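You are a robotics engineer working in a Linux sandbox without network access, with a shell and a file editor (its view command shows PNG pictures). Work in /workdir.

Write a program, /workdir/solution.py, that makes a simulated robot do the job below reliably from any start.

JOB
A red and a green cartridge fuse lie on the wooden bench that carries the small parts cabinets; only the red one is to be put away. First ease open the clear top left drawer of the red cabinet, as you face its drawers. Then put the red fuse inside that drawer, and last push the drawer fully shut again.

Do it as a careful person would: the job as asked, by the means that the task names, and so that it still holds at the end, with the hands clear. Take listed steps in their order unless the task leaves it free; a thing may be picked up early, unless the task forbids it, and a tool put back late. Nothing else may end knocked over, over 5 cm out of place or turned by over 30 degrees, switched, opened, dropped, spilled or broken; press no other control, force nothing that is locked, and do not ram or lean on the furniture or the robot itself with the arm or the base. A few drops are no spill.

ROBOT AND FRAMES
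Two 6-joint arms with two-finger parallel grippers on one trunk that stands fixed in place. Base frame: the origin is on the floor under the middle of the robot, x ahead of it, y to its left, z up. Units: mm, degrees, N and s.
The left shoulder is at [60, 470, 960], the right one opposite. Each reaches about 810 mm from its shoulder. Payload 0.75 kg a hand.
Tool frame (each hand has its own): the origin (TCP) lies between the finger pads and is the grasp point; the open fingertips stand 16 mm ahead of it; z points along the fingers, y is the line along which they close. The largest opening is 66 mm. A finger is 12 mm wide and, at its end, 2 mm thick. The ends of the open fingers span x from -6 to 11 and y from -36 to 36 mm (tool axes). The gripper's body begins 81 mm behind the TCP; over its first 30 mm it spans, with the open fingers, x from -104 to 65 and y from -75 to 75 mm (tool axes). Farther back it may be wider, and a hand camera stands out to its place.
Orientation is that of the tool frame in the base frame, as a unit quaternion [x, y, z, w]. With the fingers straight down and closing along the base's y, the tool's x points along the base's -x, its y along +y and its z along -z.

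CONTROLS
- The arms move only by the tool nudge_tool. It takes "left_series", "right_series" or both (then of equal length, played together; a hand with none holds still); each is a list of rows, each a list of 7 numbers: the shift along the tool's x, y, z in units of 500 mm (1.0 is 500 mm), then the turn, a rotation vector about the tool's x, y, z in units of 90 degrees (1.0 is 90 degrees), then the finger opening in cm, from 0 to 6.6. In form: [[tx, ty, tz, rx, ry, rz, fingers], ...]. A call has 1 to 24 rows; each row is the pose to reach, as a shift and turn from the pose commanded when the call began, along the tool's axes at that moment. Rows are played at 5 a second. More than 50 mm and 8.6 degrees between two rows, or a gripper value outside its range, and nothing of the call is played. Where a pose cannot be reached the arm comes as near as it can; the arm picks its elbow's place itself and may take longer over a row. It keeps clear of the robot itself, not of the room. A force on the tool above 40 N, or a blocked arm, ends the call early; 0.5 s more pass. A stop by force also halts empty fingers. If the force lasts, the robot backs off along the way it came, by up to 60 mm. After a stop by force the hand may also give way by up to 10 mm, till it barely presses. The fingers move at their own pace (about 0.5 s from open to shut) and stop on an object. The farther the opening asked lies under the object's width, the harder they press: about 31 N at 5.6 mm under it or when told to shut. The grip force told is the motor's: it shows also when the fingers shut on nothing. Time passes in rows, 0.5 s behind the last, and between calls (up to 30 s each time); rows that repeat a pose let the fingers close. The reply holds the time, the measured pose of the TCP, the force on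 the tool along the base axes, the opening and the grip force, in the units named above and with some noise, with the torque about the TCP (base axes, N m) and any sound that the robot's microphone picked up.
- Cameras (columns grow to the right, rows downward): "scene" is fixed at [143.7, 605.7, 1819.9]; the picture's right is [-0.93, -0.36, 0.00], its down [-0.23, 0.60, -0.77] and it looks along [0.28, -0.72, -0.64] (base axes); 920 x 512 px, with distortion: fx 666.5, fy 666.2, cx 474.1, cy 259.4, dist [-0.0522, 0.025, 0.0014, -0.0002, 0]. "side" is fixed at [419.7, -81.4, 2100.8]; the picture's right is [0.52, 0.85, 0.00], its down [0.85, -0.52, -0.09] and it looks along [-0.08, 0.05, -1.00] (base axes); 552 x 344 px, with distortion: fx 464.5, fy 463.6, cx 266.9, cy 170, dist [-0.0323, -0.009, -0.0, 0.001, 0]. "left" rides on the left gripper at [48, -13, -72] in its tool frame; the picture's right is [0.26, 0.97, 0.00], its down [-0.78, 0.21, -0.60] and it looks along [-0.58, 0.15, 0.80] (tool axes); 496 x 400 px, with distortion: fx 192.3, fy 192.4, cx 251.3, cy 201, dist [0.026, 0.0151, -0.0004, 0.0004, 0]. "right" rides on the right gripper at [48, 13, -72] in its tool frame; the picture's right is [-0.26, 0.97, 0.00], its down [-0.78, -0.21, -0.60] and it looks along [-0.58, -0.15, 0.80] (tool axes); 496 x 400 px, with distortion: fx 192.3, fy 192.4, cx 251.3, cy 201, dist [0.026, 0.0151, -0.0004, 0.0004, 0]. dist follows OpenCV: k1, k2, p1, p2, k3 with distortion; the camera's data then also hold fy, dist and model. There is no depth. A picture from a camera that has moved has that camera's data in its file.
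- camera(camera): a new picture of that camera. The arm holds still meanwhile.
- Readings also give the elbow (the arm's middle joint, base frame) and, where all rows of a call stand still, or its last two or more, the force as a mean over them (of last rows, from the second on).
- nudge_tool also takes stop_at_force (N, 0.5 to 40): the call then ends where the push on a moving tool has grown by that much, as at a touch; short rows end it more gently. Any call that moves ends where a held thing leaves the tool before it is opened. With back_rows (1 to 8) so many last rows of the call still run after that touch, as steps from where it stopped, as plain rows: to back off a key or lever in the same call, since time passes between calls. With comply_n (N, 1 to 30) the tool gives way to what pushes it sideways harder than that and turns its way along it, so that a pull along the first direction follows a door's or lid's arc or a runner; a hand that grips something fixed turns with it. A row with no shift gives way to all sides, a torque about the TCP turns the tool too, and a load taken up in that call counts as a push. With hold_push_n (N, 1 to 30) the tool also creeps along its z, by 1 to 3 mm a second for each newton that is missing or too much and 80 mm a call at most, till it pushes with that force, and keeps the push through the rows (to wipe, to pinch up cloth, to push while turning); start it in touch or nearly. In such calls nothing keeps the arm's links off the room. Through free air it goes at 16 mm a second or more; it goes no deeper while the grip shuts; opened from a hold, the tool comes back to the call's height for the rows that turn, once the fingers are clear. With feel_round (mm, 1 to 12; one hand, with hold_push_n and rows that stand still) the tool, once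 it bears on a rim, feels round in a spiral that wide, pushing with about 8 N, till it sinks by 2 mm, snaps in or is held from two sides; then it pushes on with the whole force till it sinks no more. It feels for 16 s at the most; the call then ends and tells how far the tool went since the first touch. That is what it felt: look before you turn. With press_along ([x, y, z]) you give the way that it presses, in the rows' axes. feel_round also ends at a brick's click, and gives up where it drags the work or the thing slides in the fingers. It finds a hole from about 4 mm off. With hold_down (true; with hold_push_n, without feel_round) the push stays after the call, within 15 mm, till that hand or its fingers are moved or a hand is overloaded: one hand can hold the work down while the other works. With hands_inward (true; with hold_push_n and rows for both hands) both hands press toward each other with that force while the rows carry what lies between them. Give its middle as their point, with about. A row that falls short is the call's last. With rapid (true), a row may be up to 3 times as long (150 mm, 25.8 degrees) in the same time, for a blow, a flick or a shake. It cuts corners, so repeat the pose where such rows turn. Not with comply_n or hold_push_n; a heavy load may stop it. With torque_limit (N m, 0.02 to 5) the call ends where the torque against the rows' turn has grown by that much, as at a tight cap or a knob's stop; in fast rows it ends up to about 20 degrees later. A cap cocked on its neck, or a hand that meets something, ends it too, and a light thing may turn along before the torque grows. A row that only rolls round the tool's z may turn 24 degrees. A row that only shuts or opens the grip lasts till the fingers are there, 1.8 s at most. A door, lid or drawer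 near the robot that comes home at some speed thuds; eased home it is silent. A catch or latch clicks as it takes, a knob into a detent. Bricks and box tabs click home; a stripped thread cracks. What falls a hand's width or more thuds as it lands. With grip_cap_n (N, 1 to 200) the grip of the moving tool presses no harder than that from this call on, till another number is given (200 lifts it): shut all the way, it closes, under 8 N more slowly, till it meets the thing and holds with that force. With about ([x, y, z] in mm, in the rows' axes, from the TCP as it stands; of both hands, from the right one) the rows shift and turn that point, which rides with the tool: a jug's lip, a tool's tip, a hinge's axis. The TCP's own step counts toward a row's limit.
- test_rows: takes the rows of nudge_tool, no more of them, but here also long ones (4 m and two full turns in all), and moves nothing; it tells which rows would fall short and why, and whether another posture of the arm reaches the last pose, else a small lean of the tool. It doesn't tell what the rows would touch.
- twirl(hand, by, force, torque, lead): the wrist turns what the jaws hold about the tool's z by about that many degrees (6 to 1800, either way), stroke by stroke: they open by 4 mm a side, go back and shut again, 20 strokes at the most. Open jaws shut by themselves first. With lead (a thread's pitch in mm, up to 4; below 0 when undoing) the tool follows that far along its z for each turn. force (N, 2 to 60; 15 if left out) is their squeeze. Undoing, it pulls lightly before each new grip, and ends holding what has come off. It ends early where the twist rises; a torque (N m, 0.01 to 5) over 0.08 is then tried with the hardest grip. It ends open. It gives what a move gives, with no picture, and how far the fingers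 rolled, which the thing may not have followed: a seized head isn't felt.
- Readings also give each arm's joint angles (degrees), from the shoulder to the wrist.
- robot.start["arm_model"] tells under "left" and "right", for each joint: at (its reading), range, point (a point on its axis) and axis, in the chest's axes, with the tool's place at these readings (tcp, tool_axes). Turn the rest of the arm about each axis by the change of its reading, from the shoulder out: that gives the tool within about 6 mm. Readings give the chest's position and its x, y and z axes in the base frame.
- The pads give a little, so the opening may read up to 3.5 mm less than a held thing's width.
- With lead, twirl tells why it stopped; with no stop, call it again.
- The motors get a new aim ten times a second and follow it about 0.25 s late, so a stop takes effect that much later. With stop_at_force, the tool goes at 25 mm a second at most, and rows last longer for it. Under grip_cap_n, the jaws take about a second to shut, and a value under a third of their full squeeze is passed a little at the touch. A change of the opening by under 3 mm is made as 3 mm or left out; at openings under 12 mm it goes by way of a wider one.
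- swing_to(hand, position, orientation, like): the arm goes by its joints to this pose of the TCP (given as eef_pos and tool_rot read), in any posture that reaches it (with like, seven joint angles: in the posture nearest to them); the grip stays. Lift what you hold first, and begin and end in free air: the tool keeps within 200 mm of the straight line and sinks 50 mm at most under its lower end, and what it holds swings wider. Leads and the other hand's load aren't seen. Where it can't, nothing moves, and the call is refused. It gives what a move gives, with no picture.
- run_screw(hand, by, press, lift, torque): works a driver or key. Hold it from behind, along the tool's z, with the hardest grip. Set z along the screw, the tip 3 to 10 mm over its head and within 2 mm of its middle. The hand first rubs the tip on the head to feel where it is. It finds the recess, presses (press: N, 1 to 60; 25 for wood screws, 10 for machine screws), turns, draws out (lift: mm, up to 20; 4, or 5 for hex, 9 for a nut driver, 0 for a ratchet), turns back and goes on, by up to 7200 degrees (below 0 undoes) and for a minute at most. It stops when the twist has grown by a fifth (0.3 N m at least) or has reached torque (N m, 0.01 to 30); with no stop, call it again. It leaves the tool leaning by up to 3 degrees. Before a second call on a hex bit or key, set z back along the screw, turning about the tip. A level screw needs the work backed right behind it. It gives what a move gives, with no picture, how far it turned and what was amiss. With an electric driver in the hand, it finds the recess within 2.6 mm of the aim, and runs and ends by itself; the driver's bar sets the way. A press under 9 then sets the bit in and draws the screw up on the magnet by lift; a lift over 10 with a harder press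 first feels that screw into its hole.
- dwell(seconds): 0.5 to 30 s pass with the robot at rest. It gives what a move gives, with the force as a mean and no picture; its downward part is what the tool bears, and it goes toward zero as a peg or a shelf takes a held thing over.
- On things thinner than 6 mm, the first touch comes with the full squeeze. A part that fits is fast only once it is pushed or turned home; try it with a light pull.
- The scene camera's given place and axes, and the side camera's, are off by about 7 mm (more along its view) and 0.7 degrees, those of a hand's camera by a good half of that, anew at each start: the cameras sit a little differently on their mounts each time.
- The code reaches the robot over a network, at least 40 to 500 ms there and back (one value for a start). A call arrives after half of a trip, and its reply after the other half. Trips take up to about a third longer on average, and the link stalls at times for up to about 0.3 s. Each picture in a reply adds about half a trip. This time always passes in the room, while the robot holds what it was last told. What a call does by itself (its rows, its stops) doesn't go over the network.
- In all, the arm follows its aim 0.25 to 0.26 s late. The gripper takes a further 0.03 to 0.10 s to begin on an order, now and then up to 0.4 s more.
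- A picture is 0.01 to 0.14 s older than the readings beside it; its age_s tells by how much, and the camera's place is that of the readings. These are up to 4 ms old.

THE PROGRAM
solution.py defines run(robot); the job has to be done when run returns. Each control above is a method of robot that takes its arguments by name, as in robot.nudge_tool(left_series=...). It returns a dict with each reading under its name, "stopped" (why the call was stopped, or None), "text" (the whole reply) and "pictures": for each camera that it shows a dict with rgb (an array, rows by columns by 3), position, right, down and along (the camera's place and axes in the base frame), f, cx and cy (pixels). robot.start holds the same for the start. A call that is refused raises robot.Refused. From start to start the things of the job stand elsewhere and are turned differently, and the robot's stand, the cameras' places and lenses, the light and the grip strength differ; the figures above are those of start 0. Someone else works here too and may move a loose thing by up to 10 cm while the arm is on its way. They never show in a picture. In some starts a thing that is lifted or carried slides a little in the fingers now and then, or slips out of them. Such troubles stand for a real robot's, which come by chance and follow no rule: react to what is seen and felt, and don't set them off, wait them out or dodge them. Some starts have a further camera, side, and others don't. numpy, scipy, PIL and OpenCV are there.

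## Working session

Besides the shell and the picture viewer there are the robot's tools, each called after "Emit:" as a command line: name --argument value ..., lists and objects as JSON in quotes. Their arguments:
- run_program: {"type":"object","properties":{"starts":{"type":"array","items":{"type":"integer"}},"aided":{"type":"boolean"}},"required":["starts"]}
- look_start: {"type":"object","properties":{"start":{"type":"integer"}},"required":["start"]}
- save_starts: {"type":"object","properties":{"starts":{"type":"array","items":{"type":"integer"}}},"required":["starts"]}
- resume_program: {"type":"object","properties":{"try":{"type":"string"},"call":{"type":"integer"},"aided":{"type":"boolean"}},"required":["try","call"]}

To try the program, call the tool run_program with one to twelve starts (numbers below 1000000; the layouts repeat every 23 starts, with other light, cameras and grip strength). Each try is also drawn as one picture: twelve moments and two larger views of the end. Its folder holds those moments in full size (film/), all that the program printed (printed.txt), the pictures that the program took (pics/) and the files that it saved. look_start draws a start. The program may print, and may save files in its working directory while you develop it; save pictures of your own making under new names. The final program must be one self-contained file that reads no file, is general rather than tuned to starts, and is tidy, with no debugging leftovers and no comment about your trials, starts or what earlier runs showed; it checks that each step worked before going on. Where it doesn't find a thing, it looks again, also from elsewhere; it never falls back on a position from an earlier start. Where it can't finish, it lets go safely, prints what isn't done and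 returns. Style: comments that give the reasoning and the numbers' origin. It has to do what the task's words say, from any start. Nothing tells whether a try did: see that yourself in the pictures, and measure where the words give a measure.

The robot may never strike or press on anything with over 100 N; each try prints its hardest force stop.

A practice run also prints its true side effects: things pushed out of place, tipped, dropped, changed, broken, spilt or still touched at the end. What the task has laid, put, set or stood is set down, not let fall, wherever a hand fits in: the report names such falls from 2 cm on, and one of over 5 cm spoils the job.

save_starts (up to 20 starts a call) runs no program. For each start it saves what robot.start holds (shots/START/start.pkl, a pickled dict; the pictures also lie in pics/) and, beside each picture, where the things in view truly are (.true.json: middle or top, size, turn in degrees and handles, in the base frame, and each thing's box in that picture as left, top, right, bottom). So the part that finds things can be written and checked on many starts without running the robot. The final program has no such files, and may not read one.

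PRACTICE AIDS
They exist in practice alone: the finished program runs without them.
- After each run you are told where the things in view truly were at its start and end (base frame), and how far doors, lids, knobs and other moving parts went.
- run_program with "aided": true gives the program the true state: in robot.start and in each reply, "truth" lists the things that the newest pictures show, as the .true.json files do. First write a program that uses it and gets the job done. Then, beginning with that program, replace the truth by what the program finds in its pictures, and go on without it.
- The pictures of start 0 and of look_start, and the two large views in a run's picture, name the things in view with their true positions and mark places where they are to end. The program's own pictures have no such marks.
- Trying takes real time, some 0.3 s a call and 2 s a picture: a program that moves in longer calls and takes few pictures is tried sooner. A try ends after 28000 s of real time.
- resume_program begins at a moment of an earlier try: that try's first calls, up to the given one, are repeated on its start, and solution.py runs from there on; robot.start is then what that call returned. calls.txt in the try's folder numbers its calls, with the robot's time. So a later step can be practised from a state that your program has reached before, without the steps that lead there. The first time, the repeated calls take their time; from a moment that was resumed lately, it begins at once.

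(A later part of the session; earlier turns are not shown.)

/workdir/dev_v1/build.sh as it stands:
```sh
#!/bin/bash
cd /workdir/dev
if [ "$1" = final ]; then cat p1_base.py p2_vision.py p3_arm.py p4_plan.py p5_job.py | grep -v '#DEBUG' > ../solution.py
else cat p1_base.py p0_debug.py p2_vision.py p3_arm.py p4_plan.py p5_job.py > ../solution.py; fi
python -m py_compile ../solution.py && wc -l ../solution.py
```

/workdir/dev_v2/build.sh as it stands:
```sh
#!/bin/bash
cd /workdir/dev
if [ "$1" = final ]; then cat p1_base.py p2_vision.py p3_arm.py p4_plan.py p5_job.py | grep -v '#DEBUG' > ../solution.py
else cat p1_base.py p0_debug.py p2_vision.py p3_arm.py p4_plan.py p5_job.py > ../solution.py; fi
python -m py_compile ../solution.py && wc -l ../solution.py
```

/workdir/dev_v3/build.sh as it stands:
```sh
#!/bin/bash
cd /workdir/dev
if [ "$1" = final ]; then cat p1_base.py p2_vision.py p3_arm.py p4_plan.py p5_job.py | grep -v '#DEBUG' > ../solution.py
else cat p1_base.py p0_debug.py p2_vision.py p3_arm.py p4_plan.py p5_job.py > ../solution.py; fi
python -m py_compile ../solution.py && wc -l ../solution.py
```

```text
truly, at the end (base frame, mm): top left connector cabinet drawer middle [613.0, 45.0, 1108.0], slid to -0.0 (shut 0.0, open 125.0); cartridge fuse middle [586.0, 55.0, 1101.0], turned -5.0 degrees; top left terminal cabinet drawer middle [613.0, 495.0, 1108.0], slid to 0.0 (shut 0.0, open 125.0); top second terminal cabinet drawer middle [613.0, 399.0, 1108.0], slid to 0.0 (shut 0.0, open 125.0); second left terminal cabinet drawer middle [613.0, 495.0, 1035.0], slid to 0.0 (shut 0.0, open 125.0); second second terminal cabinet drawer middle [613.0, 399.0, 1035.0], slid to 0.0 (shut 0.0, open 125.0); top third terminal cabinet drawer middle [613.0, 301.0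, 1108.0], slid to 0.0 (shut 0.0, open 125.0); third left terminal cabinet drawer middle [613.0, 495.0, 962.0], slid to 0.0 (shut 0.0, open 125.0); third second terminal cabinet drawer middle [613.0, 399.0, 962.0], slid to 0.0 (shut 0.0, open 125.0); second third terminal cabinet drawer middle [613.0, 301.0, 1035.0], slid to 0.0 (shut 0.0, open 125.0); top right connector cabinet drawer middle [613.0, -245.0, 1108.0], slid to 0.0 (shut 0.0, open 125.0); second right connector cabinet drawer middle [613.0, -245.0, 1035.0], slid to 0.0 (shut 0.0, open 125.0); third third terminal cabinet drawer middle [613.0, 301.0, 962.0], slid to 0.0 (shut 0.0, open 125.0); bottom left terminal cabinet drawer middle [613.0, 495.0, 889.0], slid to 0.0 (shut 0.0, open 125.0); top right terminal cabinet drawer middle [613.0, 205.0, 1108.0], slid to 0.0 (shut 0.0, open 125.0); bottom second terminal cabinet drawer middle [613.0, 399.0, 889.0], slid to 0.0 (shut 0.0, open 125.0)
truly, parts that move: top left connector cabinet drawer slides from 0 (shut) to 125 (open) mm: 0 at the start, 0 to 124.5 on the way, -0 at the end; top left terminal cabinet drawer slides from 0 (shut) to 125 (open) mm: 0 at the start, 0 to 0 on the way, 0 at the end; top second terminal cabinet drawer slides from 0 (shut) to 125 (open) mm: 0 at the start, 0 to 0 on the way, 0 at the end; second left terminal cabinet drawer slides from 0 (shut) to 125 (open) mm: 0 at the start, 0 to 0 on the way, 0 at the end; second second terminal cabinet drawer slides from 0 (shut) to 125 (open) mm: 0 at the start, 0 to 0 on the way, 0 at the end; top third terminal cabinet drawer slides from 0 (shut) to 125 (open) mm: 0 at the start, 0 to 0 on the way, 0 at the end; third left terminal cabinet drawer slides from 0 (shut) to 125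 (open) mm: 0 at the start, 0 to 0 on the way, 0 at the end; third second terminal cabinet drawer slides from 0 (shut) to 125 (open) mm: 0 at the start, 0 to 0 on the way, 0 at the end

start 1027: the program ran to its end; ended at 211 s after 81 calls; force stops 0; side effects: none; picture: runs/022_start1027/film.png
truly, at the start (base frame, mm): top left connector cabinet drawer middle [613.0, -55.0, 1108.0], slid to 0.0 (shut 0.0, open 125.0); cartridge fuse middle [396.0, -28.0, 870.0], turned 72.0 degrees; wire nut middle [601.0, -363.0, 1103.0], turned 2.0 degrees; top left terminal cabinet drawer middle [613.0, 395.0, 1108.0], slid to 0.0 (shut 0.0, open 125.0); wire nut middle [603.0, -328.0, 1103.0], turned 3.0 degrees; top right connector cabinet drawer middle [613.0, -346.0, 1108.0], slid to 0.0 (shut 0.0, open 125.0); wire nut middle [597.0, -363.0, 1030.0], turned -4.0 degrees; second left terminal cabinet drawer middle [613.0, 395.0, 1035.0], slid to 0.0 (shut 0.0, open 125.0); second right connector cabinet drawer middle [613.0, -346.0, 1035.0], slid to 0.0 (shut 0.0, open 125.0); top second terminal cabinet drawer middle [613.0, 298.0, 1108.0], slid to 0.0 (shut 0.0, open 125.0); wire nut middle [610.0, -329.0, 1030.0], turned -5.0 degrees; third left terminal cabinet drawer middle [613.0, 395.0, 962.0], slid to 0.0 (shut 0.0, open 125.0); second second terminal cabinet drawer middle [613.0, 298.0, 1035.0], slid to 0.0 (shut 0.0, open 125.0); top third connector cabinet drawer middle [613.0, -249.0, 1108.0], slid to 0.0 (shut 0.0, open 125.0); third right connector cabinet drawer middle [613.0, -346.0, 962.0], slid to 0.0 (shut 0.0, open 125.0); second third connector cabinet drawer middle [613.0, -249.0, 1035.0], slid to 0.0 (shut 0.0, open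 125.0)
truly, at the end (base frame, mm): top left connector cabinet drawer middle [613.0, -55.0, 1108.0], slid to -0.0 (shut 0.0, open 125.0); cartridge fuse middle [610.0, -51.0, 1101.0], turned 13.0 degrees; top left terminal cabinet drawer middle [613.0, 395.0, 1108.0], slid to 0.0 (shut 0.0, open 125.0); top right connector cabinet drawer middle [613.0, -346.0, 1108.0], slid to 0.0 (shut 0.0, open 125.0); second left terminal cabinet drawer middle [613.0, 395.0, 1035.0], slid to 0.0 (shut 0.0, open 125.0); second right connector cabinet drawer middle [613.0, -346.0, 1035.0], slid to 0.0 (shut 0.0, open 125.0); top second terminal cabinet drawer middle [613.0, 298.0, 1108.0], slid to 0.0 (shut 0.0, open 125.0); third left terminal cabinet drawer middle [613.0, 395.0, 962.0], slid to 0.0 (shut 0.0, open 125.0); second second terminal cabinet drawer middle [613.0, 298.0, 1035.0], slid to 0.0 (shut 0.0, open 125.0); top third connector cabinet drawer middle [613.0, -249.0, 1108.0], slid to 0.0 (shut 0.0, open 125.0); third right connector cabinet drawer middle [613.0, -346.0, 962.0], slid to 0.0 (shut 0.0, open 125.0); second third connector cabinet drawer middle [613.0, -249.0, 1035.0], slid to 0.0 (shut 0.0, open 125.0); third second terminal cabinet drawer middle [613.0, 298.0, 962.0], slid to 0.0 (shut 0.0, open 125.0); top third terminal cabinet drawer middle [613.0, 201.0, 1108.0], slid to 0.0 (shut 0.0, open 125.0); bottom left terminal cabinet drawer middle [613.0, 395.0, 889.0], slid to 0.0 (shut 0.0, open 125.0); cartridge fuse middle [440.0, 184.0, 870.0], turned -180.0 degrees
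truly, parts that move: top left connector cabinet drawer slides from 0 (shut) to 125 (open) mm: 0 at the start, 0 to 120.6 on the way, -0 at the end; top left terminal cabinet drawer slides from 0 (shut) to 125 (open) mm: 0 at the start, 0 to 0 on the way, 0 at the end; top right connector cabinet drawer slides from 0 (shut) to 125 (open) mm: 0 at the start, 0 to 0 on the way, 0 at the end; second left terminal cabinet drawer slides from 0 (shut) to 125 (open) mm: 0 at the start, 0 to 0 on the way, 0 at the end; second right connector cabinet drawer slides from 0 (shut) to 125 (open) mm: 0 at the start, 0 to 0 on the way, 0 at the end; top second terminal cabinet drawer slides from 0 (shut) to 125 (open) mm: 0 at the start, 0 to 0 on the way, 0 at the end; third left terminal cabinet drawer slides from 0 (shut) to 125 (open) mm: 0 at the start, 0 to 0 on the way, 0 at the end; second second terminal cabinet drawer slides from 0 (shut) to 125 (open) mm: 0 at the start, 0 to 0 on the way, 0 at the end

start 1028: the program ran to its end; ended at 153 s after 64 calls; force stops 0; side effects: none; picture: runs/022_start1028/film.png
truly, at the start (base frame, mm): top left connector cabinet drawer middle [613.0, -105.0, 1108.0], slid to 0.0 (shut 0.0, open 125.0); cartridge fuse middle [440.0, -76.0, 870.0], turned 41.0 degrees; wire nut middle [601.0, -413.0, 1103.0], turned 2.0 degrees; wire nut middle [603.0, -378.0, 1103.0], turned 3.0 degrees; top right connector cabinet drawer middle [613.0, -396.0, 1108.0], slid to 0.0 (shut 0.0, open 125.0); wire nut middle [597.0, -413.0, 1030.0], turned -4.0 degrees; top left terminal cabinet drawer middle [613.0, 345.0, 1108.0], slid to 0.0 (shut 0.0, open 125.0); second right connector cabinet drawer middle [613.0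, -396.0, 1035.0], slid to 0.0 (shut 0.0, open 125.0); wire nut middle [610.0, -379.0, 1030.0], turned -5.0 degrees; second left terminal cabinet drawer middle [613.0, 345.0, 1035.0], slid to 0.0 (shut 0.0, open 125.0); top third connector cabinet drawer middle [613.0, -299.0, 1108.0], slid to 0.0 (shut 0.0, open 125.0); third right connector cabinet drawer middle [613.0, -396.0, 962.0], slid to 0.0 (shut 0.0, open 125.0); second third connector cabinet drawer middle [613.0, -299.0, 1035.0], slid to 0.0 (shut 0.0, open 125.0); top second terminal cabinet drawer middle [613.0, 249.0, 1108.0], slid to 0.0 (shut 0.0, open 125.0); third left terminal cabinet drawer middle [613.0, 345.0, 962.0], slid to 0.0 (shut 0.0, open 125.0); second second terminal cabinet drawer middle [613.0, 249.0, 1035.0], slid to 0.0 (shut 0.0, open 125.0)
truly, at the end (base frame, mm): top left connector cabinet drawer middle [613.0, -105.0, 1108.0], slid to -0.0 (shut 0.0, open 125.0); cartridge fuse middle [607.0, -104.0, 1101.0], turned -7.0 degrees; top right connector cabinet drawer middle [613.0, -396.0, 1108.0], slid to 0.0 (shut 0.0, open 125.0); top left terminal cabinet drawer middle [613.0, 345.0, 1108.0], slid to 0.0 (shut 0.0, open 125.0); second right connector cabinet drawer middle [613.0, -396.0, 1035.0], slid to 0.0 (shut 0.0, open 125.0); second left terminal cabinet drawer middle [613.0, 345.0, 1035.0], slid to 0.0 (shut 0.0, open 125.0); top third connector cabinet drawer middle [613.0, -299.0, 1108.0], slid to 0.0 (shut 0.0, open 125.0); third right connector cabinet drawer middle [613.0, -396.0, 962.0], slid to 0.0 (shut 0.0, open 125.0); second third connector cabinet drawer middle [613.0, -299.0, 1035.0], slid to 0.0 (shut 0.0, open 125.0); top second terminal cabinet drawer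 middle [613.0, 249.0, 1108.0], slid to 0.0 (shut 0.0, open 125.0); third left terminal cabinet drawer middle [613.0, 345.0, 962.0], slid to 0.0 (shut 0.0, open 125.0); second second terminal cabinet drawer middle [613.0, 249.0, 1035.0], slid to 0.0 (shut 0.0, open 125.0); third third connector cabinet drawer middle [613.0, -299.0, 962.0], slid to 0.0 (shut 0.0, open 125.0); wire nut middle [612.0, 231.0, 1030.0], turned -2.0 degrees; top second connector cabinet drawer middle [613.0, -202.0, 1108.0], slid to 0.0 (shut 0.0, open 125.0); bottom right connector cabinet drawer middle [613.0, -396.0, 889.0], slid to 0.0 (shut 0.0, open 125.0)
truly, parts that move: top left connector cabinet drawer slides from 0 (shut) to 125 (open) mm: 0 at the start, 0 to 123.7 on the way, -0 at the end; top right connector cabinet drawer slides from 0 (shut) to 125 (open) mm: 0 at the start, 0 to 0 on the way, 0 at the end; top left terminal cabinet drawer slides from 0 (shut) to 125 (open) mm: 0 at the start, 0 to 0 on the way, 0 at the end; second right connector cabinet drawer slides from 0 (shut) to 125 (open) mm: 0 at the start, 0 to 0 on the way, 0 at the end; second left terminal cabinet drawer slides from 0 (shut) to 125 (open) mm: 0 at the start, 0 to 0 on the way, 0 at the end; top third connector cabinet drawer slides from 0 (shut) to 125 (open) mm: 0 at the start, 0 to 0 on the way, 0 at the end; third right connector cabinet drawer slides from 0 (shut) to 125 (open) mm: 0 at the start, 0 to 0 on the way, 0 at the end; second third connector cabinet drawer slides from 0 (shut) to 125 (open) mm: 0 at the start, 0 to 0 on the way, 0 at the end

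start 1029: the program ran to its end; ended at 150 s after 63 calls; force stops 0; side effects: none; picture: runs/022_start1029/film.png
truly, at the start (base frame, mm): top left connector cabinet drawer middle [663.0, -55.0, 1108.0], slid to 0.0 (shut 0.0, open 125.0); cartridge fuse middle [464.0, -110.0, 870.0], turned -15.0 degrees; wire nut middle [651.0, -363.0, 1103.0], turned 2.0 degrees; top left terminal cabinet drawer middle [663.0, 395.0, 1108.0], slid to 0.0 (shut 0.0, open 125.0); wire nut middle [653.0, -328.0, 1103.0], turned 3.0 degrees; wire nut middle [647.0, -363.0, 1030.0], turned -4.0 degrees; top right connector cabinet drawer middle [663.0, -346.0, 1108.0], slid to 0.0 (shut 0.0, open 125.0); second left terminal cabinet drawer middle [663.0, 395.0, 1035.0], slid to 0.0 (shut 0.0, open 125.0); wire nut middle [645.0, 316.0, 1030.0], turned 5.0 degrees; second right connector cabinet drawer middle [663.0, -346.0, 1035.0], slid to 0.0 (shut 0.0, open 125.0); top second terminal cabinet drawer middle [663.0, 298.0, 1108.0], slid to 0.0 (shut 0.0, open 125.0); wire nut middle [660.0, -329.0, 1030.0], turned -5.0 degrees; third left terminal cabinet drawer middle [663.0, 395.0, 962.0], slid to 0.0 (shut 0.0, open 125.0); second second terminal cabinet drawer middle [663.0, 298.0, 1035.0], slid to 0.0 (shut 0.0, open 125.0); top third connector cabinet drawer middle [663.0, -249.0, 1108.0], slid to 0.0 (shut 0.0, open 125.0); wire nut middle [662.0, 281.0, 1030.0], turned -2.0 degrees
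truly, at the end (base frame, mm): top left connector cabinet drawer middle [663.0, -55.0, 1108.0], slid to -0.0 (shut 0.0, open 125.0); cartridge fuse middle [659.0, -44.0, 1101.0], turned 7.0 degrees; top left terminal cabinet drawer middle [663.0, 395.0, 1108.0], slid to 0.0 (shut 0.0, open 125.0); top right connector cabinet drawer middle [663.0, -346.0, 1108.0], slid to 0.0 (shut 0.0, open 125.0); second left terminal cabinet drawer middle [663.0, 395.0, 1035.0], slid to 0.0 (shut 0.0, open 125.0); wire nut middle [645.0, 316.0, 1030.0], turned 5.0 degrees; second right connector cabinet drawer middle [663.0, -346.0, 1035.0], slid to 0.0 (shut 0.0, open 125.0); top second terminal cabinet drawer middle [663.0, 298.0, 1108.0], slid to 0.0 (shut 0.0, open 125.0); third left terminal cabinet drawer middle [663.0, 395.0, 962.0], slid to 0.0 (shut 0.0, open 125.0); second second terminal cabinet drawer middle [663.0, 298.0, 1035.0], slid to 0.0 (shut 0.0, open 125.0); top third connector cabinet drawer middle [663.0, -249.0, 1108.0], slid to 0.0 (shut 0.0, open 125.0); wire nut middle [662.0, 281.0, 1030.0], turned -2.0 degrees; third right connector cabinet drawer middle [663.0, -346.0, 962.0], slid to 0.0 (shut 0.0, open 125.0); second third connector cabinet drawer middle [663.0, -249.0, 1035.0], slid to 0.0 (shut 0.0, open 125.0); wire nut middle [662.0, 316.0, 957.0], turned 4.0 degrees; third second terminal cabinet drawer middle [663.0, 298.0, 962.0], slid to 0.0 (shut 0.0, open 125.0)
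truly, parts that move: top left connector cabinet drawer slides from 0 (shut) to 125 (open) mm: 0 at the start, 0 to 120.9 on the way, -0 at the end; top left terminal cabinet drawer slides from 0 (shut) to 125 (open) mm: 0 at the start, 0 to 0 on the way, 0 at the end; top right connector cabinet drawer slides from 0 (shut) to 125 (open) mm: 0 at the start, 0 to 0 on the way, 0 at the end; second left terminal cabinet drawer slides from 0 (shut) to 125 (open) mm: 0 at the start, 0 to 0 on the way, 0 at the end; second right connector cabinet drawer slides from 0 (shut) to 125 (open) mm: 0 at the start, 0 to 0 on the way, 0 at the end; top second terminal cabinet drawer slides from 0 (shut) to 125 (open) mm: 0 at the start, 0 to 0 on the way, 0 at the end; third left terminal cabinet drawer slides from 0 (shut) to 125 (open) mm: 0 at the start, 0 to 0 on the way, 0 at the end; second second terminal cabinet drawer slides from 0 (shut) to 125 (open) mm: 0 at the start, 0 to 0 on the way, 0 at the end

start 1030: the program ran to its end; ended at 158 s after 63 calls; force stops 0; side effects: none; picture: runs/022_start1030/film.png
truly, at the start (base frame, mm): top left connector cabinet drawer middle [613.0, -55.0, 1108.0], slid to 0.0 (shut 0.0, open 125.0); cartridge fuse middle [404.0, 28.0, 870.0], turned 154.0 degrees; wire nut middle [601.0, -363.0, 1103.0], turned 2.0 degrees; top left terminal cabinet drawer middle [613.0, 395.0, 1108.0], slid to 0.0 (shut 0.0, open 125.0); wire nut middle [603.0, -328.0, 1103.0], turned 3.0 degrees; top right connector cabinet drawer middle [613.0, -346.0, 1108.0], slid to 0.0 (shut 0.0, open 125.0); wire nut middle [597.0, -363.0, 1030.0], turned -4.0 degrees; second left terminal cabinet drawer middle [613.0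, 395.0, 1035.0], slid to 0.0 (shut 0.0, open 125.0); second right connector cabinet drawer middle [613.0, -346.0, 1035.0], slid to 0.0 (shut 0.0, open 125.0); top second terminal cabinet drawer middle [613.0, 298.0, 1108.0], slid to 0.0 (shut 0.0, open 125.0); wire nut middle [610.0, -329.0, 1030.0], turned -5.0 degrees; third left terminal cabinet drawer middle [613.0, 395.0, 962.0], slid to 0.0 (shut 0.0, open 125.0); second second terminal cabinet drawer middle [613.0, 298.0, 1035.0], slid to 0.0 (shut 0.0, open 125.0); top third connector cabinet drawer middle [613.0, -249.0, 1108.0], slid to 0.0 (shut 0.0, open 125.0); third right connector cabinet drawer middle [613.0, -346.0, 962.0], slid to 0.0 (shut 0.0, open 125.0); second third connector cabinet drawer middle [613.0, -249.0, 1035.0], slid to 0.0 (shut 0.0, open 125.0)
truly, at the end (base frame, mm): top left connector cabinet drawer middle [613.0, -55.0, 1108.0], slid to -0.0 (shut 0.0, open 125.0); cartridge fuse middle [606.0, -47.0, 1101.0], turned -174.0 degrees; top left terminal cabinet drawer middle [613.0, 395.0, 1108.0], slid to 0.0 (shut 0.0, open 125.0); top right connector cabinet drawer middle [613.0, -346.0, 1108.0], slid to 0.0 (shut 0.0, open 125.0); second left terminal cabinet drawer middle [613.0, 395.0, 1035.0], slid to 0.0 (shut 0.0, open 125.0); second right connector cabinet drawer middle [613.0, -346.0, 1035.0], slid to 0.0 (shut 0.0, open 125.0); top second terminal cabinet drawer middle [613.0, 298.0, 1108.0], slid to 0.0 (shut 0.0, open 125.0); third left terminal cabinet drawer middle [613.0, 395.0, 962.0], slid to 0.0 (shut 0.0, open 125.0); second second terminal cabinet drawer middle [613.0, 298.0, 1035.0], slid to 0.0 (shut 0.0, open 125.0); top third connector cabinet drawer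 middle [613.0, -249.0, 1108.0], slid to 0.0 (shut 0.0, open 125.0); third right connector cabinet drawer middle [613.0, -346.0, 962.0], slid to 0.0 (shut 0.0, open 125.0); second third connector cabinet drawer middle [613.0, -249.0, 1035.0], slid to 0.0 (shut 0.0, open 125.0); third second terminal cabinet drawer middle [613.0, 298.0, 962.0], slid to 0.0 (shut 0.0, open 125.0); top third terminal cabinet drawer middle [613.0, 201.0, 1108.0], slid to 0.0 (shut 0.0, open 125.0); bottom left terminal cabinet drawer middle [613.0, 395.0, 889.0], slid to 0.0 (shut 0.0, open 125.0); third third connector cabinet drawer middle [613.0, -249.0, 962.0], slid to 0.0 (shut 0.0, open 125.0)
truly, parts that move: top left connector cabinet drawer slides from 0 (shut) to 125 (open) mm: 0 at the start, 0 to 120.1 on the way, -0 at the end; top left terminal cabinet drawer slides from 0 (shut) to 125 (open) mm: 0 at the start, 0 to 0 on the way, 0 at the end; top right connector cabinet drawer slides from 0 (shut) to 125 (open) mm: 0 at the start, 0 to 0 on the way, 0 at the end; second left terminal cabinet drawer slides from 0 (shut) to 125 (open) mm: 0 at the start, 0 to 0 on the way, 0 at the end; second right connector cabinet drawer slides from 0 (shut) to 125 (open) mm: 0 at the start, 0 to 0 on the way, 0 at the end; top second terminal cabinet drawer slides from 0 (shut) to 125 (open) mm: 0 at the start, 0 to 0 on the way, 0 at the end; third left terminal cabinet drawer slides from 0 (shut) to 125 (open) mm: 0 at the start, 0 to 0 on the way, 0 at the end; second second terminal cabinet drawer slides from 0 (shut) to 125 (open) mm: 0 at the start, 0 to 0 on the way, 0 at the end

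start 1031: the program ran to its end; ended at 267 s after 107 calls; force stops 2, the hardest at 40 N; side effects: none; picture: runs/022_start1031/film.png
truly, at the start (base frame, mm): top left connector cabinet drawer middle [663.0, -55.0, 1108.0], slid to 0.0 (shut 0.0, open 125.0); cartridge fuse middle [418.0, 192.0, 870.0], turned 93.0 degrees; cartridge fuse middle [490.0, 365.0, 870.0], turned -180.0 degrees; wire nut middle [651.0, -363.0, 1103.0], turned 2.0 degrees; top left terminal cabinet drawer middle [663.0, 395.0, 1108.0], slid to 0.0 (shut 0.0, open 125.0); wire nut middle [653.0, -328.0, 1103.0], turned 3.0 degrees; wire nut middle [647.0, -363.0, 1030.0], turned -4.0 degrees; top right connector cabinet drawer middle [663.0, -346.0, 1108.0], slid to 0.0 (shut 0.0, open 125.0); second left terminal cabinet drawer middle [663.0, 395.0, 1035.0], slid to 0.0 (shut 0.0, open 125.0); second right connector cabinet drawer middle [663.0, -346.0, 1035.0], slid to 0.0 (shut 0.0, open 125.0); top second terminal cabinet drawer middle [663.0, 298.0, 1108.0], slid to 0.0 (shut 0.0, open 125.0); wire nut middle [660.0, -329.0, 1030.0], turned -5.0 degrees; third left terminal cabinet drawer middle [663.0, 395.0, 962.0], slid to 0.0 (shut 0.0, open 125.0); second second terminal cabinet drawer middle [663.0, 298.0, 1035.0], slid to 0.0 (shut 0.0, open 125.0); top third connector cabinet drawer middle [663.0, -249.0, 1108.0], slid to 0.0 (shut 0.0, open 125.0); third right connector cabinet drawer middle [663.0, -346.0, 962.0], slid to 0.0 (shut 0.0, open 125.0)
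truly, at the end (base frame, mm): top left connector cabinet drawer middle [663.0, -55.0, 1108.0], slid to -0.0 (shut 0.0, open 125.0); cartridge fuse middle [660.0, -43.0, 1101.0], turned -2.0 degrees; cartridge fuse middle [490.0, 365.0, 870.0], turned -180.0 degrees; top left terminal cabinet drawer middle [663.0, 395.0, 1108.0], slid to 0.0 (shut 0.0, open 125.0); top right connector cabinet drawer middle [663.0, -346.0, 1108.0], slid to 0.0 (shut 0.0, open 125.0); second left terminal cabinet drawer middle [663.0, 395.0, 1035.0], slid to 0.0 (shut 0.0, open 125.0); second right connector cabinet drawer middle [663.0, -346.0, 1035.0], slid to 0.0 (shut 0.0, open 125.0); top second terminal cabinet drawer middle [663.0, 298.0, 1108.0], slid to 0.0 (shut 0.0, open 125.0); second second terminal cabinet drawer middle [663.0, 298.0, 1035.0], slid to 0.0 (shut 0.0, open 125.0); third left terminal cabinet drawer middle [663.0, 395.0, 962.0], slid to 0.0 (shut 0.0, open 125.0); top third connector cabinet drawer middle [663.0, -249.0, 1108.0], slid to 0.0 (shut 0.0, open 125.0); third right connector cabinet drawer middle [663.0, -346.0, 962.0], slid to 0.0 (shut 0.0, open 125.0); second third connector cabinet drawer middle [663.0, -249.0, 1035.0], slid to 0.0 (shut 0.0, open 125.0); third second terminal cabinet drawer middle [663.0, 298.0, 962.0], slid to 0.0 (shut 0.0, open 125.0)
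truly, parts that move: top left connector cabinet drawer slides from 0 (shut) to 125 (open) mm: 0 at the start, 0 to 120 on the way, -0 at the end; top left terminal cabinet drawer slides from 0 (shut) to 125 (open) mm: 0 at the start, 0 to 0 on the way, 0 at the end; top right connector cabinet drawer slides from 0 (shut) to 125 (open) mm: 0 at the start, 0 to 0 on the way, 0 at the end; second left terminal cabinet drawer slides from 0 (shut) to 125 (open) mm: 0 at the start, 0 to 0 on the way, 0 at the end; second right connector cabinet drawer slides from 0 (shut) to 125 (open) mm: 0 at the start, 0 to 0 on the way, 0 at the end; top second terminal cabinet drawer slides from 0 (shut) to 125 (open) mm: 0 at the start, 0 to 0 on the way, 0 at the end; third left terminal cabinet drawer slides from 0 (shut) to 125 (open) mm: 0 at the start, 0 to 0 on the way, 0 at the end; second second terminal cabinet drawer slides from 0 (shut) to 125 (open) mm: 0 at the start, 0 to 0 on the way, 0 at the end

start 1032: the program ran to its end; ended at 145 s after 66 calls; force stops 0; side effects: none; picture: runs/022_start1032/film.png
truly, at the start (base frame, mm): top left connector cabinet drawer middle [563.0, -5.0, 1108.0], slid to 0.0 (shut 0.0, open 125.0); cartridge fuse middle [384.0, -27.0, 870.0], turned -1.0 degrees; top left terminal cabinet drawer middle [563.0, 445.0, 1108.0], slid to 0.0 (shut 0.0, open 125.0); second left terminal cabinet drawer middle [563.0, 445.0, 1035.0], slid to 0.0 (shut 0.0, open 125.0); top second terminal cabinet drawer middle [563.0, 348.0, 1108.0], slid to 0.0 (shut 0.0, open 125.0); wire nut middle [545.0, 366.0, 1030.0], turned 5.0 degrees; second second terminal cabinet drawer middle [563.0, 348.0, 1035.0], slid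 to 0.0 (shut 0.0, open 125.0); top right connector cabinet drawer middle [563.0, -296.0, 1108.0], slid to 0.0 (shut 0.0, open 125.0); third left terminal cabinet drawer middle [563.0, 445.0, 962.0], slid to 0.0 (shut 0.0, open 125.0); second right connector cabinet drawer middle [563.0, -296.0, 1035.0], slid to 0.0 (shut 0.0, open 125.0); top third terminal cabinet drawer middle [563.0, 251.0, 1108.0], slid to 0.0 (shut 0.0, open 125.0); third second terminal cabinet drawer middle [563.0, 348.0, 962.0], slid to 0.0 (shut 0.0, open 125.0); wire nut middle [557.0, 234.0, 1103.0], turned -3.0 degrees; second third terminal cabinet drawer middle [563.0, 251.0, 1035.0], slid to 0.0 (shut 0.0, open 125.0); wire nut middle [551.0, 234.0, 1030.0], turned -1.0 degrees; third right connector cabinet drawer middle [563.0, -296.0, 962.0], slid to 0.0 (shut 0.0, open 125.0)
truly, at the end (base frame, mm): top left connector cabinet drawer middle [563.0, -5.0, 1108.0], slid to -0.0 (shut 0.0, open 125.0); cartridge fuse middle [559.0, -9.0, 1101.0], turned -6.0 degrees; top left connector cabinet drawer inside top [565.0, -5.0, 1091.0], turned -90.0 degrees; top left terminal cabinet drawer middle [563.0, 445.0, 1108.0], slid to 0.0 (shut 0.0, open 125.0); second left terminal cabinet drawer middle [563.0, 445.0, 1035.0], slid to 0.0 (shut 0.0, open 125.0); top second terminal cabinet drawer middle [563.0, 348.0, 1108.0], slid to 0.0 (shut 0.0, open 125.0); second second terminal cabinet drawer middle [563.0, 348.0, 1035.0], slid to 0.0 (shut 0.0, open 125.0); top right connector cabinet drawer middle [563.0, -296.0, 1108.0], slid to 0.0 (shut 0.0, open 125.0); third left terminal cabinet drawer middle [563.0, 445.0, 962.0], slid to 0.0 (shut 0.0, open 125.0); second right connector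 cabinet drawer middle [563.0, -296.0, 1035.0], slid to 0.0 (shut 0.0, open 125.0); top third terminal cabinet drawer middle [563.0, 251.0, 1108.0], slid to 0.0 (shut 0.0, open 125.0); third second terminal cabinet drawer middle [563.0, 348.0, 962.0], slid to 0.0 (shut 0.0, open 125.0); second third terminal cabinet drawer middle [563.0, 251.0, 1035.0], slid to 0.0 (shut 0.0, open 125.0); third right connector cabinet drawer middle [563.0, -296.0, 962.0], slid to 0.0 (shut 0.0, open 125.0); bottom left terminal cabinet drawer middle [563.0, 445.0, 889.0], slid to 0.0 (shut 0.0, open 125.0); top third connector cabinet drawer middle [563.0, -199.0, 1108.0], slid to 0.0 (shut 0.0, open 125.0)
truly, parts that move: top left connector cabinet drawer slides from 0 (shut) to 125 (open) mm: 0 at the start, 0 to 123.3 on the way, -0 at the end; top left terminal cabinet drawer slides from 0 (shut) to 125 (open) mm: 0 at the start, 0 to 0 on the way, 0 at the end; second left terminal cabinet drawer slides from 0 (shut) to 125 (open) mm: 0 at the start, 0 to 0 on the way, 0 at the end; top second terminal cabinet drawer slides from 0 (shut) to 125 (open) mm: 0 at the start, 0 to 0 on the way, 0 at the end; second second terminal cabinet drawer slides from 0 (shut) to 125 (open) mm: 0 at the start, 0 to 0 on the way, 0 at the end; top right connector cabinet drawer slides from 0 (shut) to 125 (open) mm: 0 at the start, 0 to 0 on the way, 0 at the end; third left terminal cabinet drawer slides from 0 (shut) to 125 (open) mm: 0 at the start, 0 to 0 on the way, 0 at the end; second right connector cabinet drawer slides from 0 (shut) to 125 (open) mm: 0 at the start, 0 to 0 on the way, 0 at the end

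start 1033: the program ran to its end; ended at 238 s after 100 calls; force stops 0; side effects: none; picture: runs/022_start1033/film.png
truly, at the start (base frame, mm): top left connector cabinet drawer middle [613.0, -55.0, 1108.0], slid to 0.0 (shut 0.0, open 125.0); cartridge fuse middle [404.0, -160.0, 870.0], turned -130.0 degrees; wire nut middle [601.0, -363.0, 1103.0], turned 2.0 degrees; top left terminal cabinet drawer middle [613.0, 395.0, 1108.0], slid to 0.0 (shut 0.0, open 125.0); top right connector cabinet drawer middle [613.0, -346.0, 1108.0], slid to 0.0 (shut 0.0, open 125.0); wire nut middle [597.0, -363.0, 1030.0], turned -4.0 degrees; second left terminal cabinet drawer middle [613.0, 395.0, 1035.0], slid to 0.0 (shut 0.0, open 125.0); second right connector cabinet drawer middle [613.0, -346.0, 1035.0], slid to 0.0 (shut 0.0, open 125.0); top second terminal cabinet drawer middle [613.0, 298.0, 1108.0], slid to 0.0 (shut 0.0, open 125.0); wire nut middle [610.0, -329.0, 1030.0], turned -5.0 degrees; third left terminal cabinet drawer middle [613.0, 395.0, 962.0], slid to 0.0 (shut 0.0, open 125.0); second second terminal cabinet drawer middle [613.0, 298.0, 1035.0], slid to 0.0 (shut 0.0, open 125.0); top third connector cabinet drawer middle [613.0, -249.0, 1108.0], slid to 0.0 (shut 0.0, open 125.0); third right connector cabinet drawer middle [613.0, -346.0, 962.0], slid to 0.0 (shut 0.0, open 125.0); second third connector cabinet drawer middle [613.0, -249.0, 1035.0], slid to 0.0 (shut 0.0, open 125.0); third second terminal cabinet drawer middle [613.0, 298.0, 962.0], slid to 0.0 (shut 0.0, open 125.0)
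truly, at the end (base frame, mm): top left connector cabinet drawer middle [613.0, -55.0, 1108.0], slid to -0.0 (shut 0.0, open 125.0); cartridge fuse middle [597.0, -48.0, 1101.0], turned 177.0 degrees; top left terminal cabinet drawer middle [613.0, 395.0, 1108.0], slid to 0.0 (shut 0.0, open 125.0); top right connector cabinet drawer middle [613.0, -346.0, 1108.0], slid to 0.0 (shut 0.0, open 125.0); second left terminal cabinet drawer middle [613.0, 395.0, 1035.0], slid to 0.0 (shut 0.0, open 125.0); second right connector cabinet drawer middle [613.0, -346.0, 1035.0], slid to 0.0 (shut 0.0, open 125.0); top second terminal cabinet drawer middle [613.0, 298.0, 1108.0], slid to 0.0 (shut 0.0, open 125.0); third left terminal cabinet drawer middle [613.0, 395.0, 962.0], slid to 0.0 (shut 0.0, open 125.0); second second terminal cabinet drawer middle [613.0, 298.0, 1035.0], slid to 0.0 (shut 0.0, open 125.0); top third connector cabinet drawer middle [613.0, -249.0, 1108.0], slid to 0.0 (shut 0.0, open 125.0); third right connector cabinet drawer middle [613.0, -346.0, 962.0], slid to 0.0 (shut 0.0, open 125.0); second third connector cabinet drawer middle [613.0, -249.0, 1035.0], slid to 0.0 (shut 0.0, open 125.0); third second terminal cabinet drawer middle [613.0, 298.0, 962.0], slid to 0.0 (shut 0.0, open 125.0); top third terminal cabinet drawer middle [613.0, 201.0, 1108.0], slid to 0.0 (shut 0.0, open 125.0); bottom left terminal cabinet drawer middle [613.0, 395.0, 889.0], slid to 0.0 (shut 0.0, open 125.0); second third terminal cabinet drawer middle [613.0, 201.0, 1035.0], slid to 0.0 (shut 0.0, open 125.0)
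truly, parts that move: top left connector cabinet drawer slides from 0 (shut) to 125 (open) mm: 0 at the start, 0 to 123.3 on the way, -0 at the end; top left terminal cabinet drawer slides from 0 (shut) to 125 (open) mm: 0 at the start, 0 to 0 on the way, 0 at the end; top right connector cabinet drawer slides from 0 (shut) to 125 (open) mm: 0 at the start, 0 to 0 on the way, 0 at the end; second left terminal cabinet drawer slides from 0 (shut) to 125 (open) mm: 0 at the start, 0 to 0 on the way, 0 at the end; second right connector cabinet drawer slides from 0 (shut) to 125 (open) mm: 0 at the start, 0 to 0 on the way, 0 at the end; top second terminal cabinet drawer slides from 0 (shut) to 125 (open) mm: 0 at the start, 0 to 0 on the way, 0 at the end; third left terminal cabinet drawer slides from 0 (shut) to 125 (open) mm: 0 at the start, 0 to 0 on the way, 0 at the end; second second terminal cabinet drawer slides from 0 (shut) to 125 (open) mm: 0 at the start, 0 to 0 on the way, 0 at the end

start 1034: the program ran to its end; ended at 246 s after 97 calls; force stops 0; side effects: none; picture: runs/022_start1034/film.png
truly, at the start (base frame, mm): top left connector cabinet drawer middle [613.0, -55.0, 1108.0], slid to 0.0 (shut 0.0, open 125.0); cartridge fuse middle [496.0, 50.0, 870.0], turned 56.0 degrees; wire nut middle [601.0, -363.0, 1103.0], turned 2.0 degrees; top left terminal cabinet drawer middle [613.0, 395.0, 1108.0], slid to 0.0 (shut 0.0, open 125.0); top right connector cabinet drawer middle [613.0, -346.0, 1108.0], slid to 0.0 (shut 0.0, open 125.0); wire nut middle [597.0, -363.0, 1030.0], turned -4.0 degrees; second left terminal cabinet drawer middle [613.0, 395.0, 1035.0], slid to 0.0 (shut 0.0, open 125.0); second right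 connector cabinet drawer middle [613.0, -346.0, 1035.0], slid to 0.0 (shut 0.0, open 125.0); top second terminal cabinet drawer middle [613.0, 298.0, 1108.0], slid to 0.0 (shut 0.0, open 125.0); wire nut middle [610.0, -329.0, 1030.0], turned -5.0 degrees; third left terminal cabinet drawer middle [613.0, 395.0, 962.0], slid to 0.0 (shut 0.0, open 125.0); second second terminal cabinet drawer middle [613.0, 298.0, 1035.0], slid to 0.0 (shut 0.0, open 125.0); top third connector cabinet drawer middle [613.0, -249.0, 1108.0], slid to 0.0 (shut 0.0, open 125.0); third right connector cabinet drawer middle [613.0, -346.0, 962.0], slid to 0.0 (shut 0.0, open 125.0); second third connector cabinet drawer middle [613.0, -249.0, 1035.0], slid to 0.0 (shut 0.0, open 125.0); third second terminal cabinet drawer middle [613.0, 298.0, 962.0], slid to 0.0 (shut 0.0, open 125.0)
truly, at the end (base frame, mm): top left connector cabinet drawer middle [613.0, -55.0, 1108.0], slid to -0.0 (shut 0.0, open 125.0); cartridge fuse middle [632.0, -74.0, 1101.0], turned 12.0 degrees; top left terminal cabinet drawer middle [613.0, 395.0, 1108.0], slid to 0.0 (shut 0.0, open 125.0); top right connector cabinet drawer middle [613.0, -346.0, 1108.0], slid to 0.0 (shut 0.0, open 125.0); second left terminal cabinet drawer middle [613.0, 395.0, 1035.0], slid to 0.0 (shut 0.0, open 125.0); second right connector cabinet drawer middle [613.0, -346.0, 1035.0], slid to 0.0 (shut 0.0, open 125.0); top second terminal cabinet drawer middle [613.0, 298.0, 1108.0], slid to 0.0 (shut 0.0, open 125.0); third left terminal cabinet drawer middle [613.0, 395.0, 962.0], slid to 0.0 (shut 0.0, open 125.0); second second terminal cabinet drawer middle [613.0, 298.0, 1035.0], slid to 0.0 (shut 0.0, open 125.0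); top third connector cabinet drawer middle [613.0, -249.0, 1108.0], slid to 0.0 (shut 0.0, open 125.0); third right connector cabinet drawer middle [613.0, -346.0, 962.0], slid to 0.0 (shut 0.0, open 125.0); second third connector cabinet drawer middle [613.0, -249.0, 1035.0], slid to 0.0 (shut 0.0, open 125.0); third second terminal cabinet drawer middle [613.0, 298.0, 962.0], slid to 0.0 (shut 0.0, open 125.0); top third terminal cabinet drawer middle [613.0, 201.0, 1108.0], slid to 0.0 (shut 0.0, open 125.0); bottom left terminal cabinet drawer middle [613.0, 395.0, 889.0], slid to 0.0 (shut 0.0, open 125.0); wire nut middle [607.0, 184.0, 1103.0], turned -3.0 degrees
truly, parts that move: top left connector cabinet drawer slides from 0 (shut) to 125 (open) mm: 0 at the start, 0 to 120.6 on the way, -0 at the end; top left terminal cabinet drawer slides from 0 (shut) to 125 (open) mm: 0 at the start, 0 to 0 on the way, 0 at the end; top right connector cabinet drawer slides from 0 (shut) to 125 (open) mm: 0 at the start, 0 to 0 on the way, 0 at the end; second left terminal cabinet drawer slides from 0 (shut) to 125 (open) mm: 0 at the start, 0 to 0 on the way, 0 at the end; second right connector cabinet drawer slides from 0 (shut) to 125 (open) mm: 0 at the start, 0 to 0 on the way, 0 at the end; top second terminal cabinet drawer slides from 0 (shut) to 125 (open) mm: 0 at the start, 0 to 0 on the way, 0 at the end; third left terminal cabinet drawer slides from 0 (shut) to 125 (open) mm: 0 at the start, 0 to 0 on the way, 0 at the end; second second terminal cabinet drawer slides from 0 (shut) to 125 (open) mm: 0 at the start, 0 to 0 on the way, 0 at the end
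```

```bash
cd /workdir/runs/022_start1024; sed -n 15,68p calls.txt | tr '\n' ';'; ls pics | head -60
```

```text
15 45.4 s nudge_tool;16 45.9 s camera;17 46.5 s camera;18 51.6 s nudge_tool;19 56.1 s nudge_tool;20 56.5 s camera;21 60.6 s nudge_tool;22 64.0 s nudge_tool;23 64.4 s camera;24 68.5 s nudge_tool;25 71.8 s nudge_tool;26 72.2 s camera;27 74.9 s nudge_tool;28 77.8 s nudge_tool;29 79.9 s nudge_tool;30 82.0 s nudge_tool;31 83.7 s nudge_tool;32 87.0 s nudge_tool;33 87.5 s camera;34 92.4 s nudge_tool;35 93.5 s swing_to;36 98.0 s nudge_tool;37 99.9 s nudge_tool;38 100.4 s camera;39 103.0 s nudge_tool;40 103.4 s camera;41 106.0 s nudge_tool;42 106.5 s camera;43 109.1 s nudge_tool;44 109.6 s camera;45 110.3 s camera;46 110.9 s camera;47 116.1 s nudge_tool;48 120.6 s nudge_tool;49 125.1 s nudge_tool;50 125.5 s camera;51 128.9 s nudge_tool;52 129.4 s camera;53 132.8 s nudge_tool;54 133.2 s camera;55 138.3 s nudge_tool;56 139.5 s swing_to;57 144.0 s nudge_tool;58 144.5 s camera;59 145.2 s camera;60 149.2 s nudge_tool;61 149.6 s camera;62 153.1 s nudge_tool;63 153.5 s camera;64 156.9 s nudge_tool;65 157.4 s camera;66 161.4 s nudge_tool;67 161.8 s camera;68 165.9 s nudge_tool;000_left.json
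000_left.png
000_right.json
000_right.png
000_scene.json
000_scene.png
000_side.json
000_side.png
004_right.json
004_right.png
011_right.json
011_right.png
013_right.json
013_right.png
023_side.json
023_side.png
024_scene.json
024_scene.png
028_right.json
028_right.png
032_right.json
032_right.png
036_right.json
036_right.png
046_right.json
046_right.png
053_right.json
053_right.png
055_right.json
055_right.png
058_right.json
058_right.png
061_right.json
061_right.png
062_side.json
062_side.png
063_scene.json
063_scene.png
068_right.json
068_right.png
071_right.json
071_right.png
073_right.json
073_right.png
078_left.json
078_left.png
079_left.json
079_left.png
082_left.json
082_left.png
084_left.json
084_left.png
086_left.json
086_left.png
089_left.json
089_left.png
```

View /workdir/runs/022_start1024/film.png

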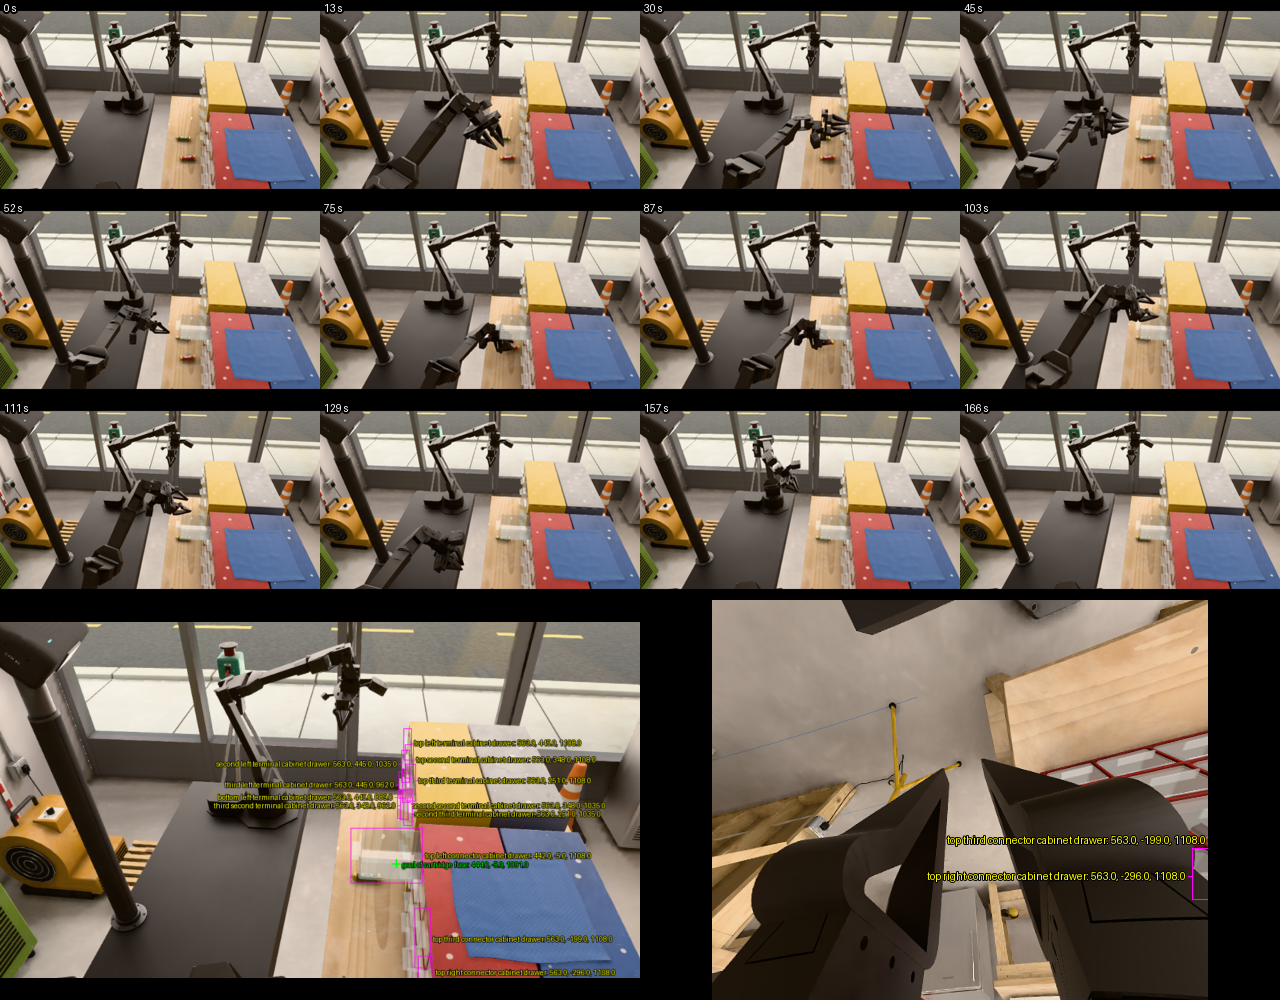

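```bash
cd /workdir/dev; cp ../solution.py ../final_v1.py; ./build.sh; cat mock.py
```

```text
1652 ../solution.py
"""kinematic mock: python mock.py first last [mode]"""
exec(open('common.py').read())
VERBOSE[0]=0
W={}
class FR:
    class Refused(Exception): pass
    def __init__(s,st): s.start=st
    def camera(s,camera): return {'pictures':{camera:s.start['pictures'][camera]}}
def m_sync(s): s.aim=s.command=s.reading
def m_move(s,path,pace=28,touch=False):
    if s.command is None: s.sync()
    path=np.atleast_2d(path); last=s.reading+s.state[:6]; dense=[]
    for g in path: dense+=s.rows_between(last,g,6); last=g
    dense=np.array(dense)
    who=[f.name for f in __import__('traceback').extract_stack()][-6:]
    if s.cov is not None and s.state[8]<0 and 'slide_to' not in who and not ('m_feel' in who and 'shut_drawer' in who):
        b=hand_balls(s.name,max(s.opening,s.width),8)
        if s.held is not None: b=np.r_[b,s.held.balls()]
        g=s.gaps(dense,b,hollow='lower' in who,landing=pace<20).min()
        k='lower' if 'lower' in who else 'travel' if 'travel' in who else 'local'
        W['gap'][k]=min(W['gap'].get(k,99),round(float(g)))
        o=W['job'].other(s)
        A=np.array(s.link.forward(dense)[::2]+s.link.forward(dense)[3:]).reshape(-1,3)+s.link.shoulder
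        B=np.array(o.link.forward(o.reading)[::2]+o.link.forward(o.reading)[3:])+o.link.shoulder
        W['gap']['arms']=min(W['gap'].get('arms',999),round(np.linalg.norm(A[:,None]-B,axis=-1).min()))
        if s.held is not None: W['gap']['x']=min(W['gap'].get('x',0),round(s.link.forward(dense)[0][:,0].min()+s.state[6]))
    W['rows']+=len(dense)*6/pace
    s.reading=s.aim=path[-1]-s.state[:6]
    if s.opening>0: s.width=s.opening
    return True
def m_feel(s,stance,direction,reach,stride): s.follow(stance,6,True); return True
def m_grip(s,o):
    s.opening=o; t,a=s.pose()
    if o==0:
        s.width=2.6 if t[2]>-100 else 16.6
        if t[2]<-100:
            ax=W['red'].axis@a; ax[1]=0
            mid=(W['red'].middle-t)@a; mid[1]=0
            W['in']=Fuse(mid,ax); W['red']=None; W['seq']+=s.name[0]+'(%d)'%(s.reading[2]/DEG)
    else:
        if W.get('in'):
            mid=t+a@W['in'].middle; ax=a@W['in'].axis; W['in']=None
            if t[2]<-100: W['red']=Fuse.on_bench(*(mid[:2]+np.random.normal(0,3,2)),np.arctan2(ax[1],ax[0])+np.random.normal(0,.1)); W['seq']+='>'
            else: W['seq']+=' D%d(%d)'%(mid[2]-DRAWER_FLOOR-10,s.reading[2]/DEG)
        s.width=o; s.held=None
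    return s.width
def m_locate(s,v): s.located=True
Arm.sync,Arm.move,Arm.feel,Arm.grip,Arm.locate=m_sync,m_move,m_feel,m_grip,m_locate
Arm.picture=lambda s:None; Arm.learn_mount=lambda s,v:None
find_on_bench=lambda v,c:W[c]; find_held=lambda *a:W['in']; find_resting=lambda *a:Fuse([0,0,0],[1,0,0]); find_cabinet=lambda v:(W['O'],0.0)
_route=Arm.route
EFF=[]
def debug_route(arm,effort,*a): EFF.append(effort)
def trial(s,red=None,green=None):
    st=load(s); O,f=truth(s)
    v=View(st['pictures']['side']); v.place=v.place-O
    W.clear(); W.update(O=O,gap={},rows=0,seq=''); EFF.clear()
    W['green']=green or find_lying0(v,'green',(-210,-10),(-395,557),BENCH_Z)
    W['red']=red(Fuse.on_bench(*(np.array(f['centre'])-O)[:2],f['yaw']*DEG),W['green']) if red else Fuse.on_bench(*(np.array(f['centre'])-O)[:2],f['yaw']*DEG)
    d='%d O%s red%s %d green%s'%(s,O[:2].round().astype(int),W['red'].middle[:2].round().astype(int),W['red'].yaw/DEG,W['green'].middle[:2].round().astype(int))
    W['job']=job=Job(FR(st)); t0=time.time(); err=''
    try: job.do()
    except Trouble as e: err='FAIL '+str(e)
    job.clear_away()
    return d+' %s %s %s eff %d rows %d %.0fs %s'%(job.placer.name[0],W['seq'],' '.join('%s=%s'%i for i in W['gap'].items()),max(EFF),W['rows'],time.time()-t0,err)
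ns={}; exec(open('p1_base.py').read()+open('p0_debug.py').read()+open('p2_vision.py').read(),ns); find_lying0=ns['find_resting']
def moved(rng):
    def f(red,green):
        while True:
            r=100*np.sqrt(rng.uniform(.1,1)); a=rng.uniform(0,7)
            n=Fuse.on_bench(*(red.middle[:2]+r*np.array([np.cos(a),np.sin(a)])),red.yaw+rng.normal(0,.3))
            b=n.balls()
            if b[:,0].min()>BENCH_FRONT+5 and b[:,0].max()<-30 and gap_to_fuse(b[:,:3],b[:,3],green)>15: return n
    return f
if __name__=='__main__':
    a,b=int(sys.argv[1]),int(sys.argv[2])
    for i in range(a,b):
        print(i,trial(i%23,moved(np.random.default_rng(i)) if i>=23 else None),flush=True)
```

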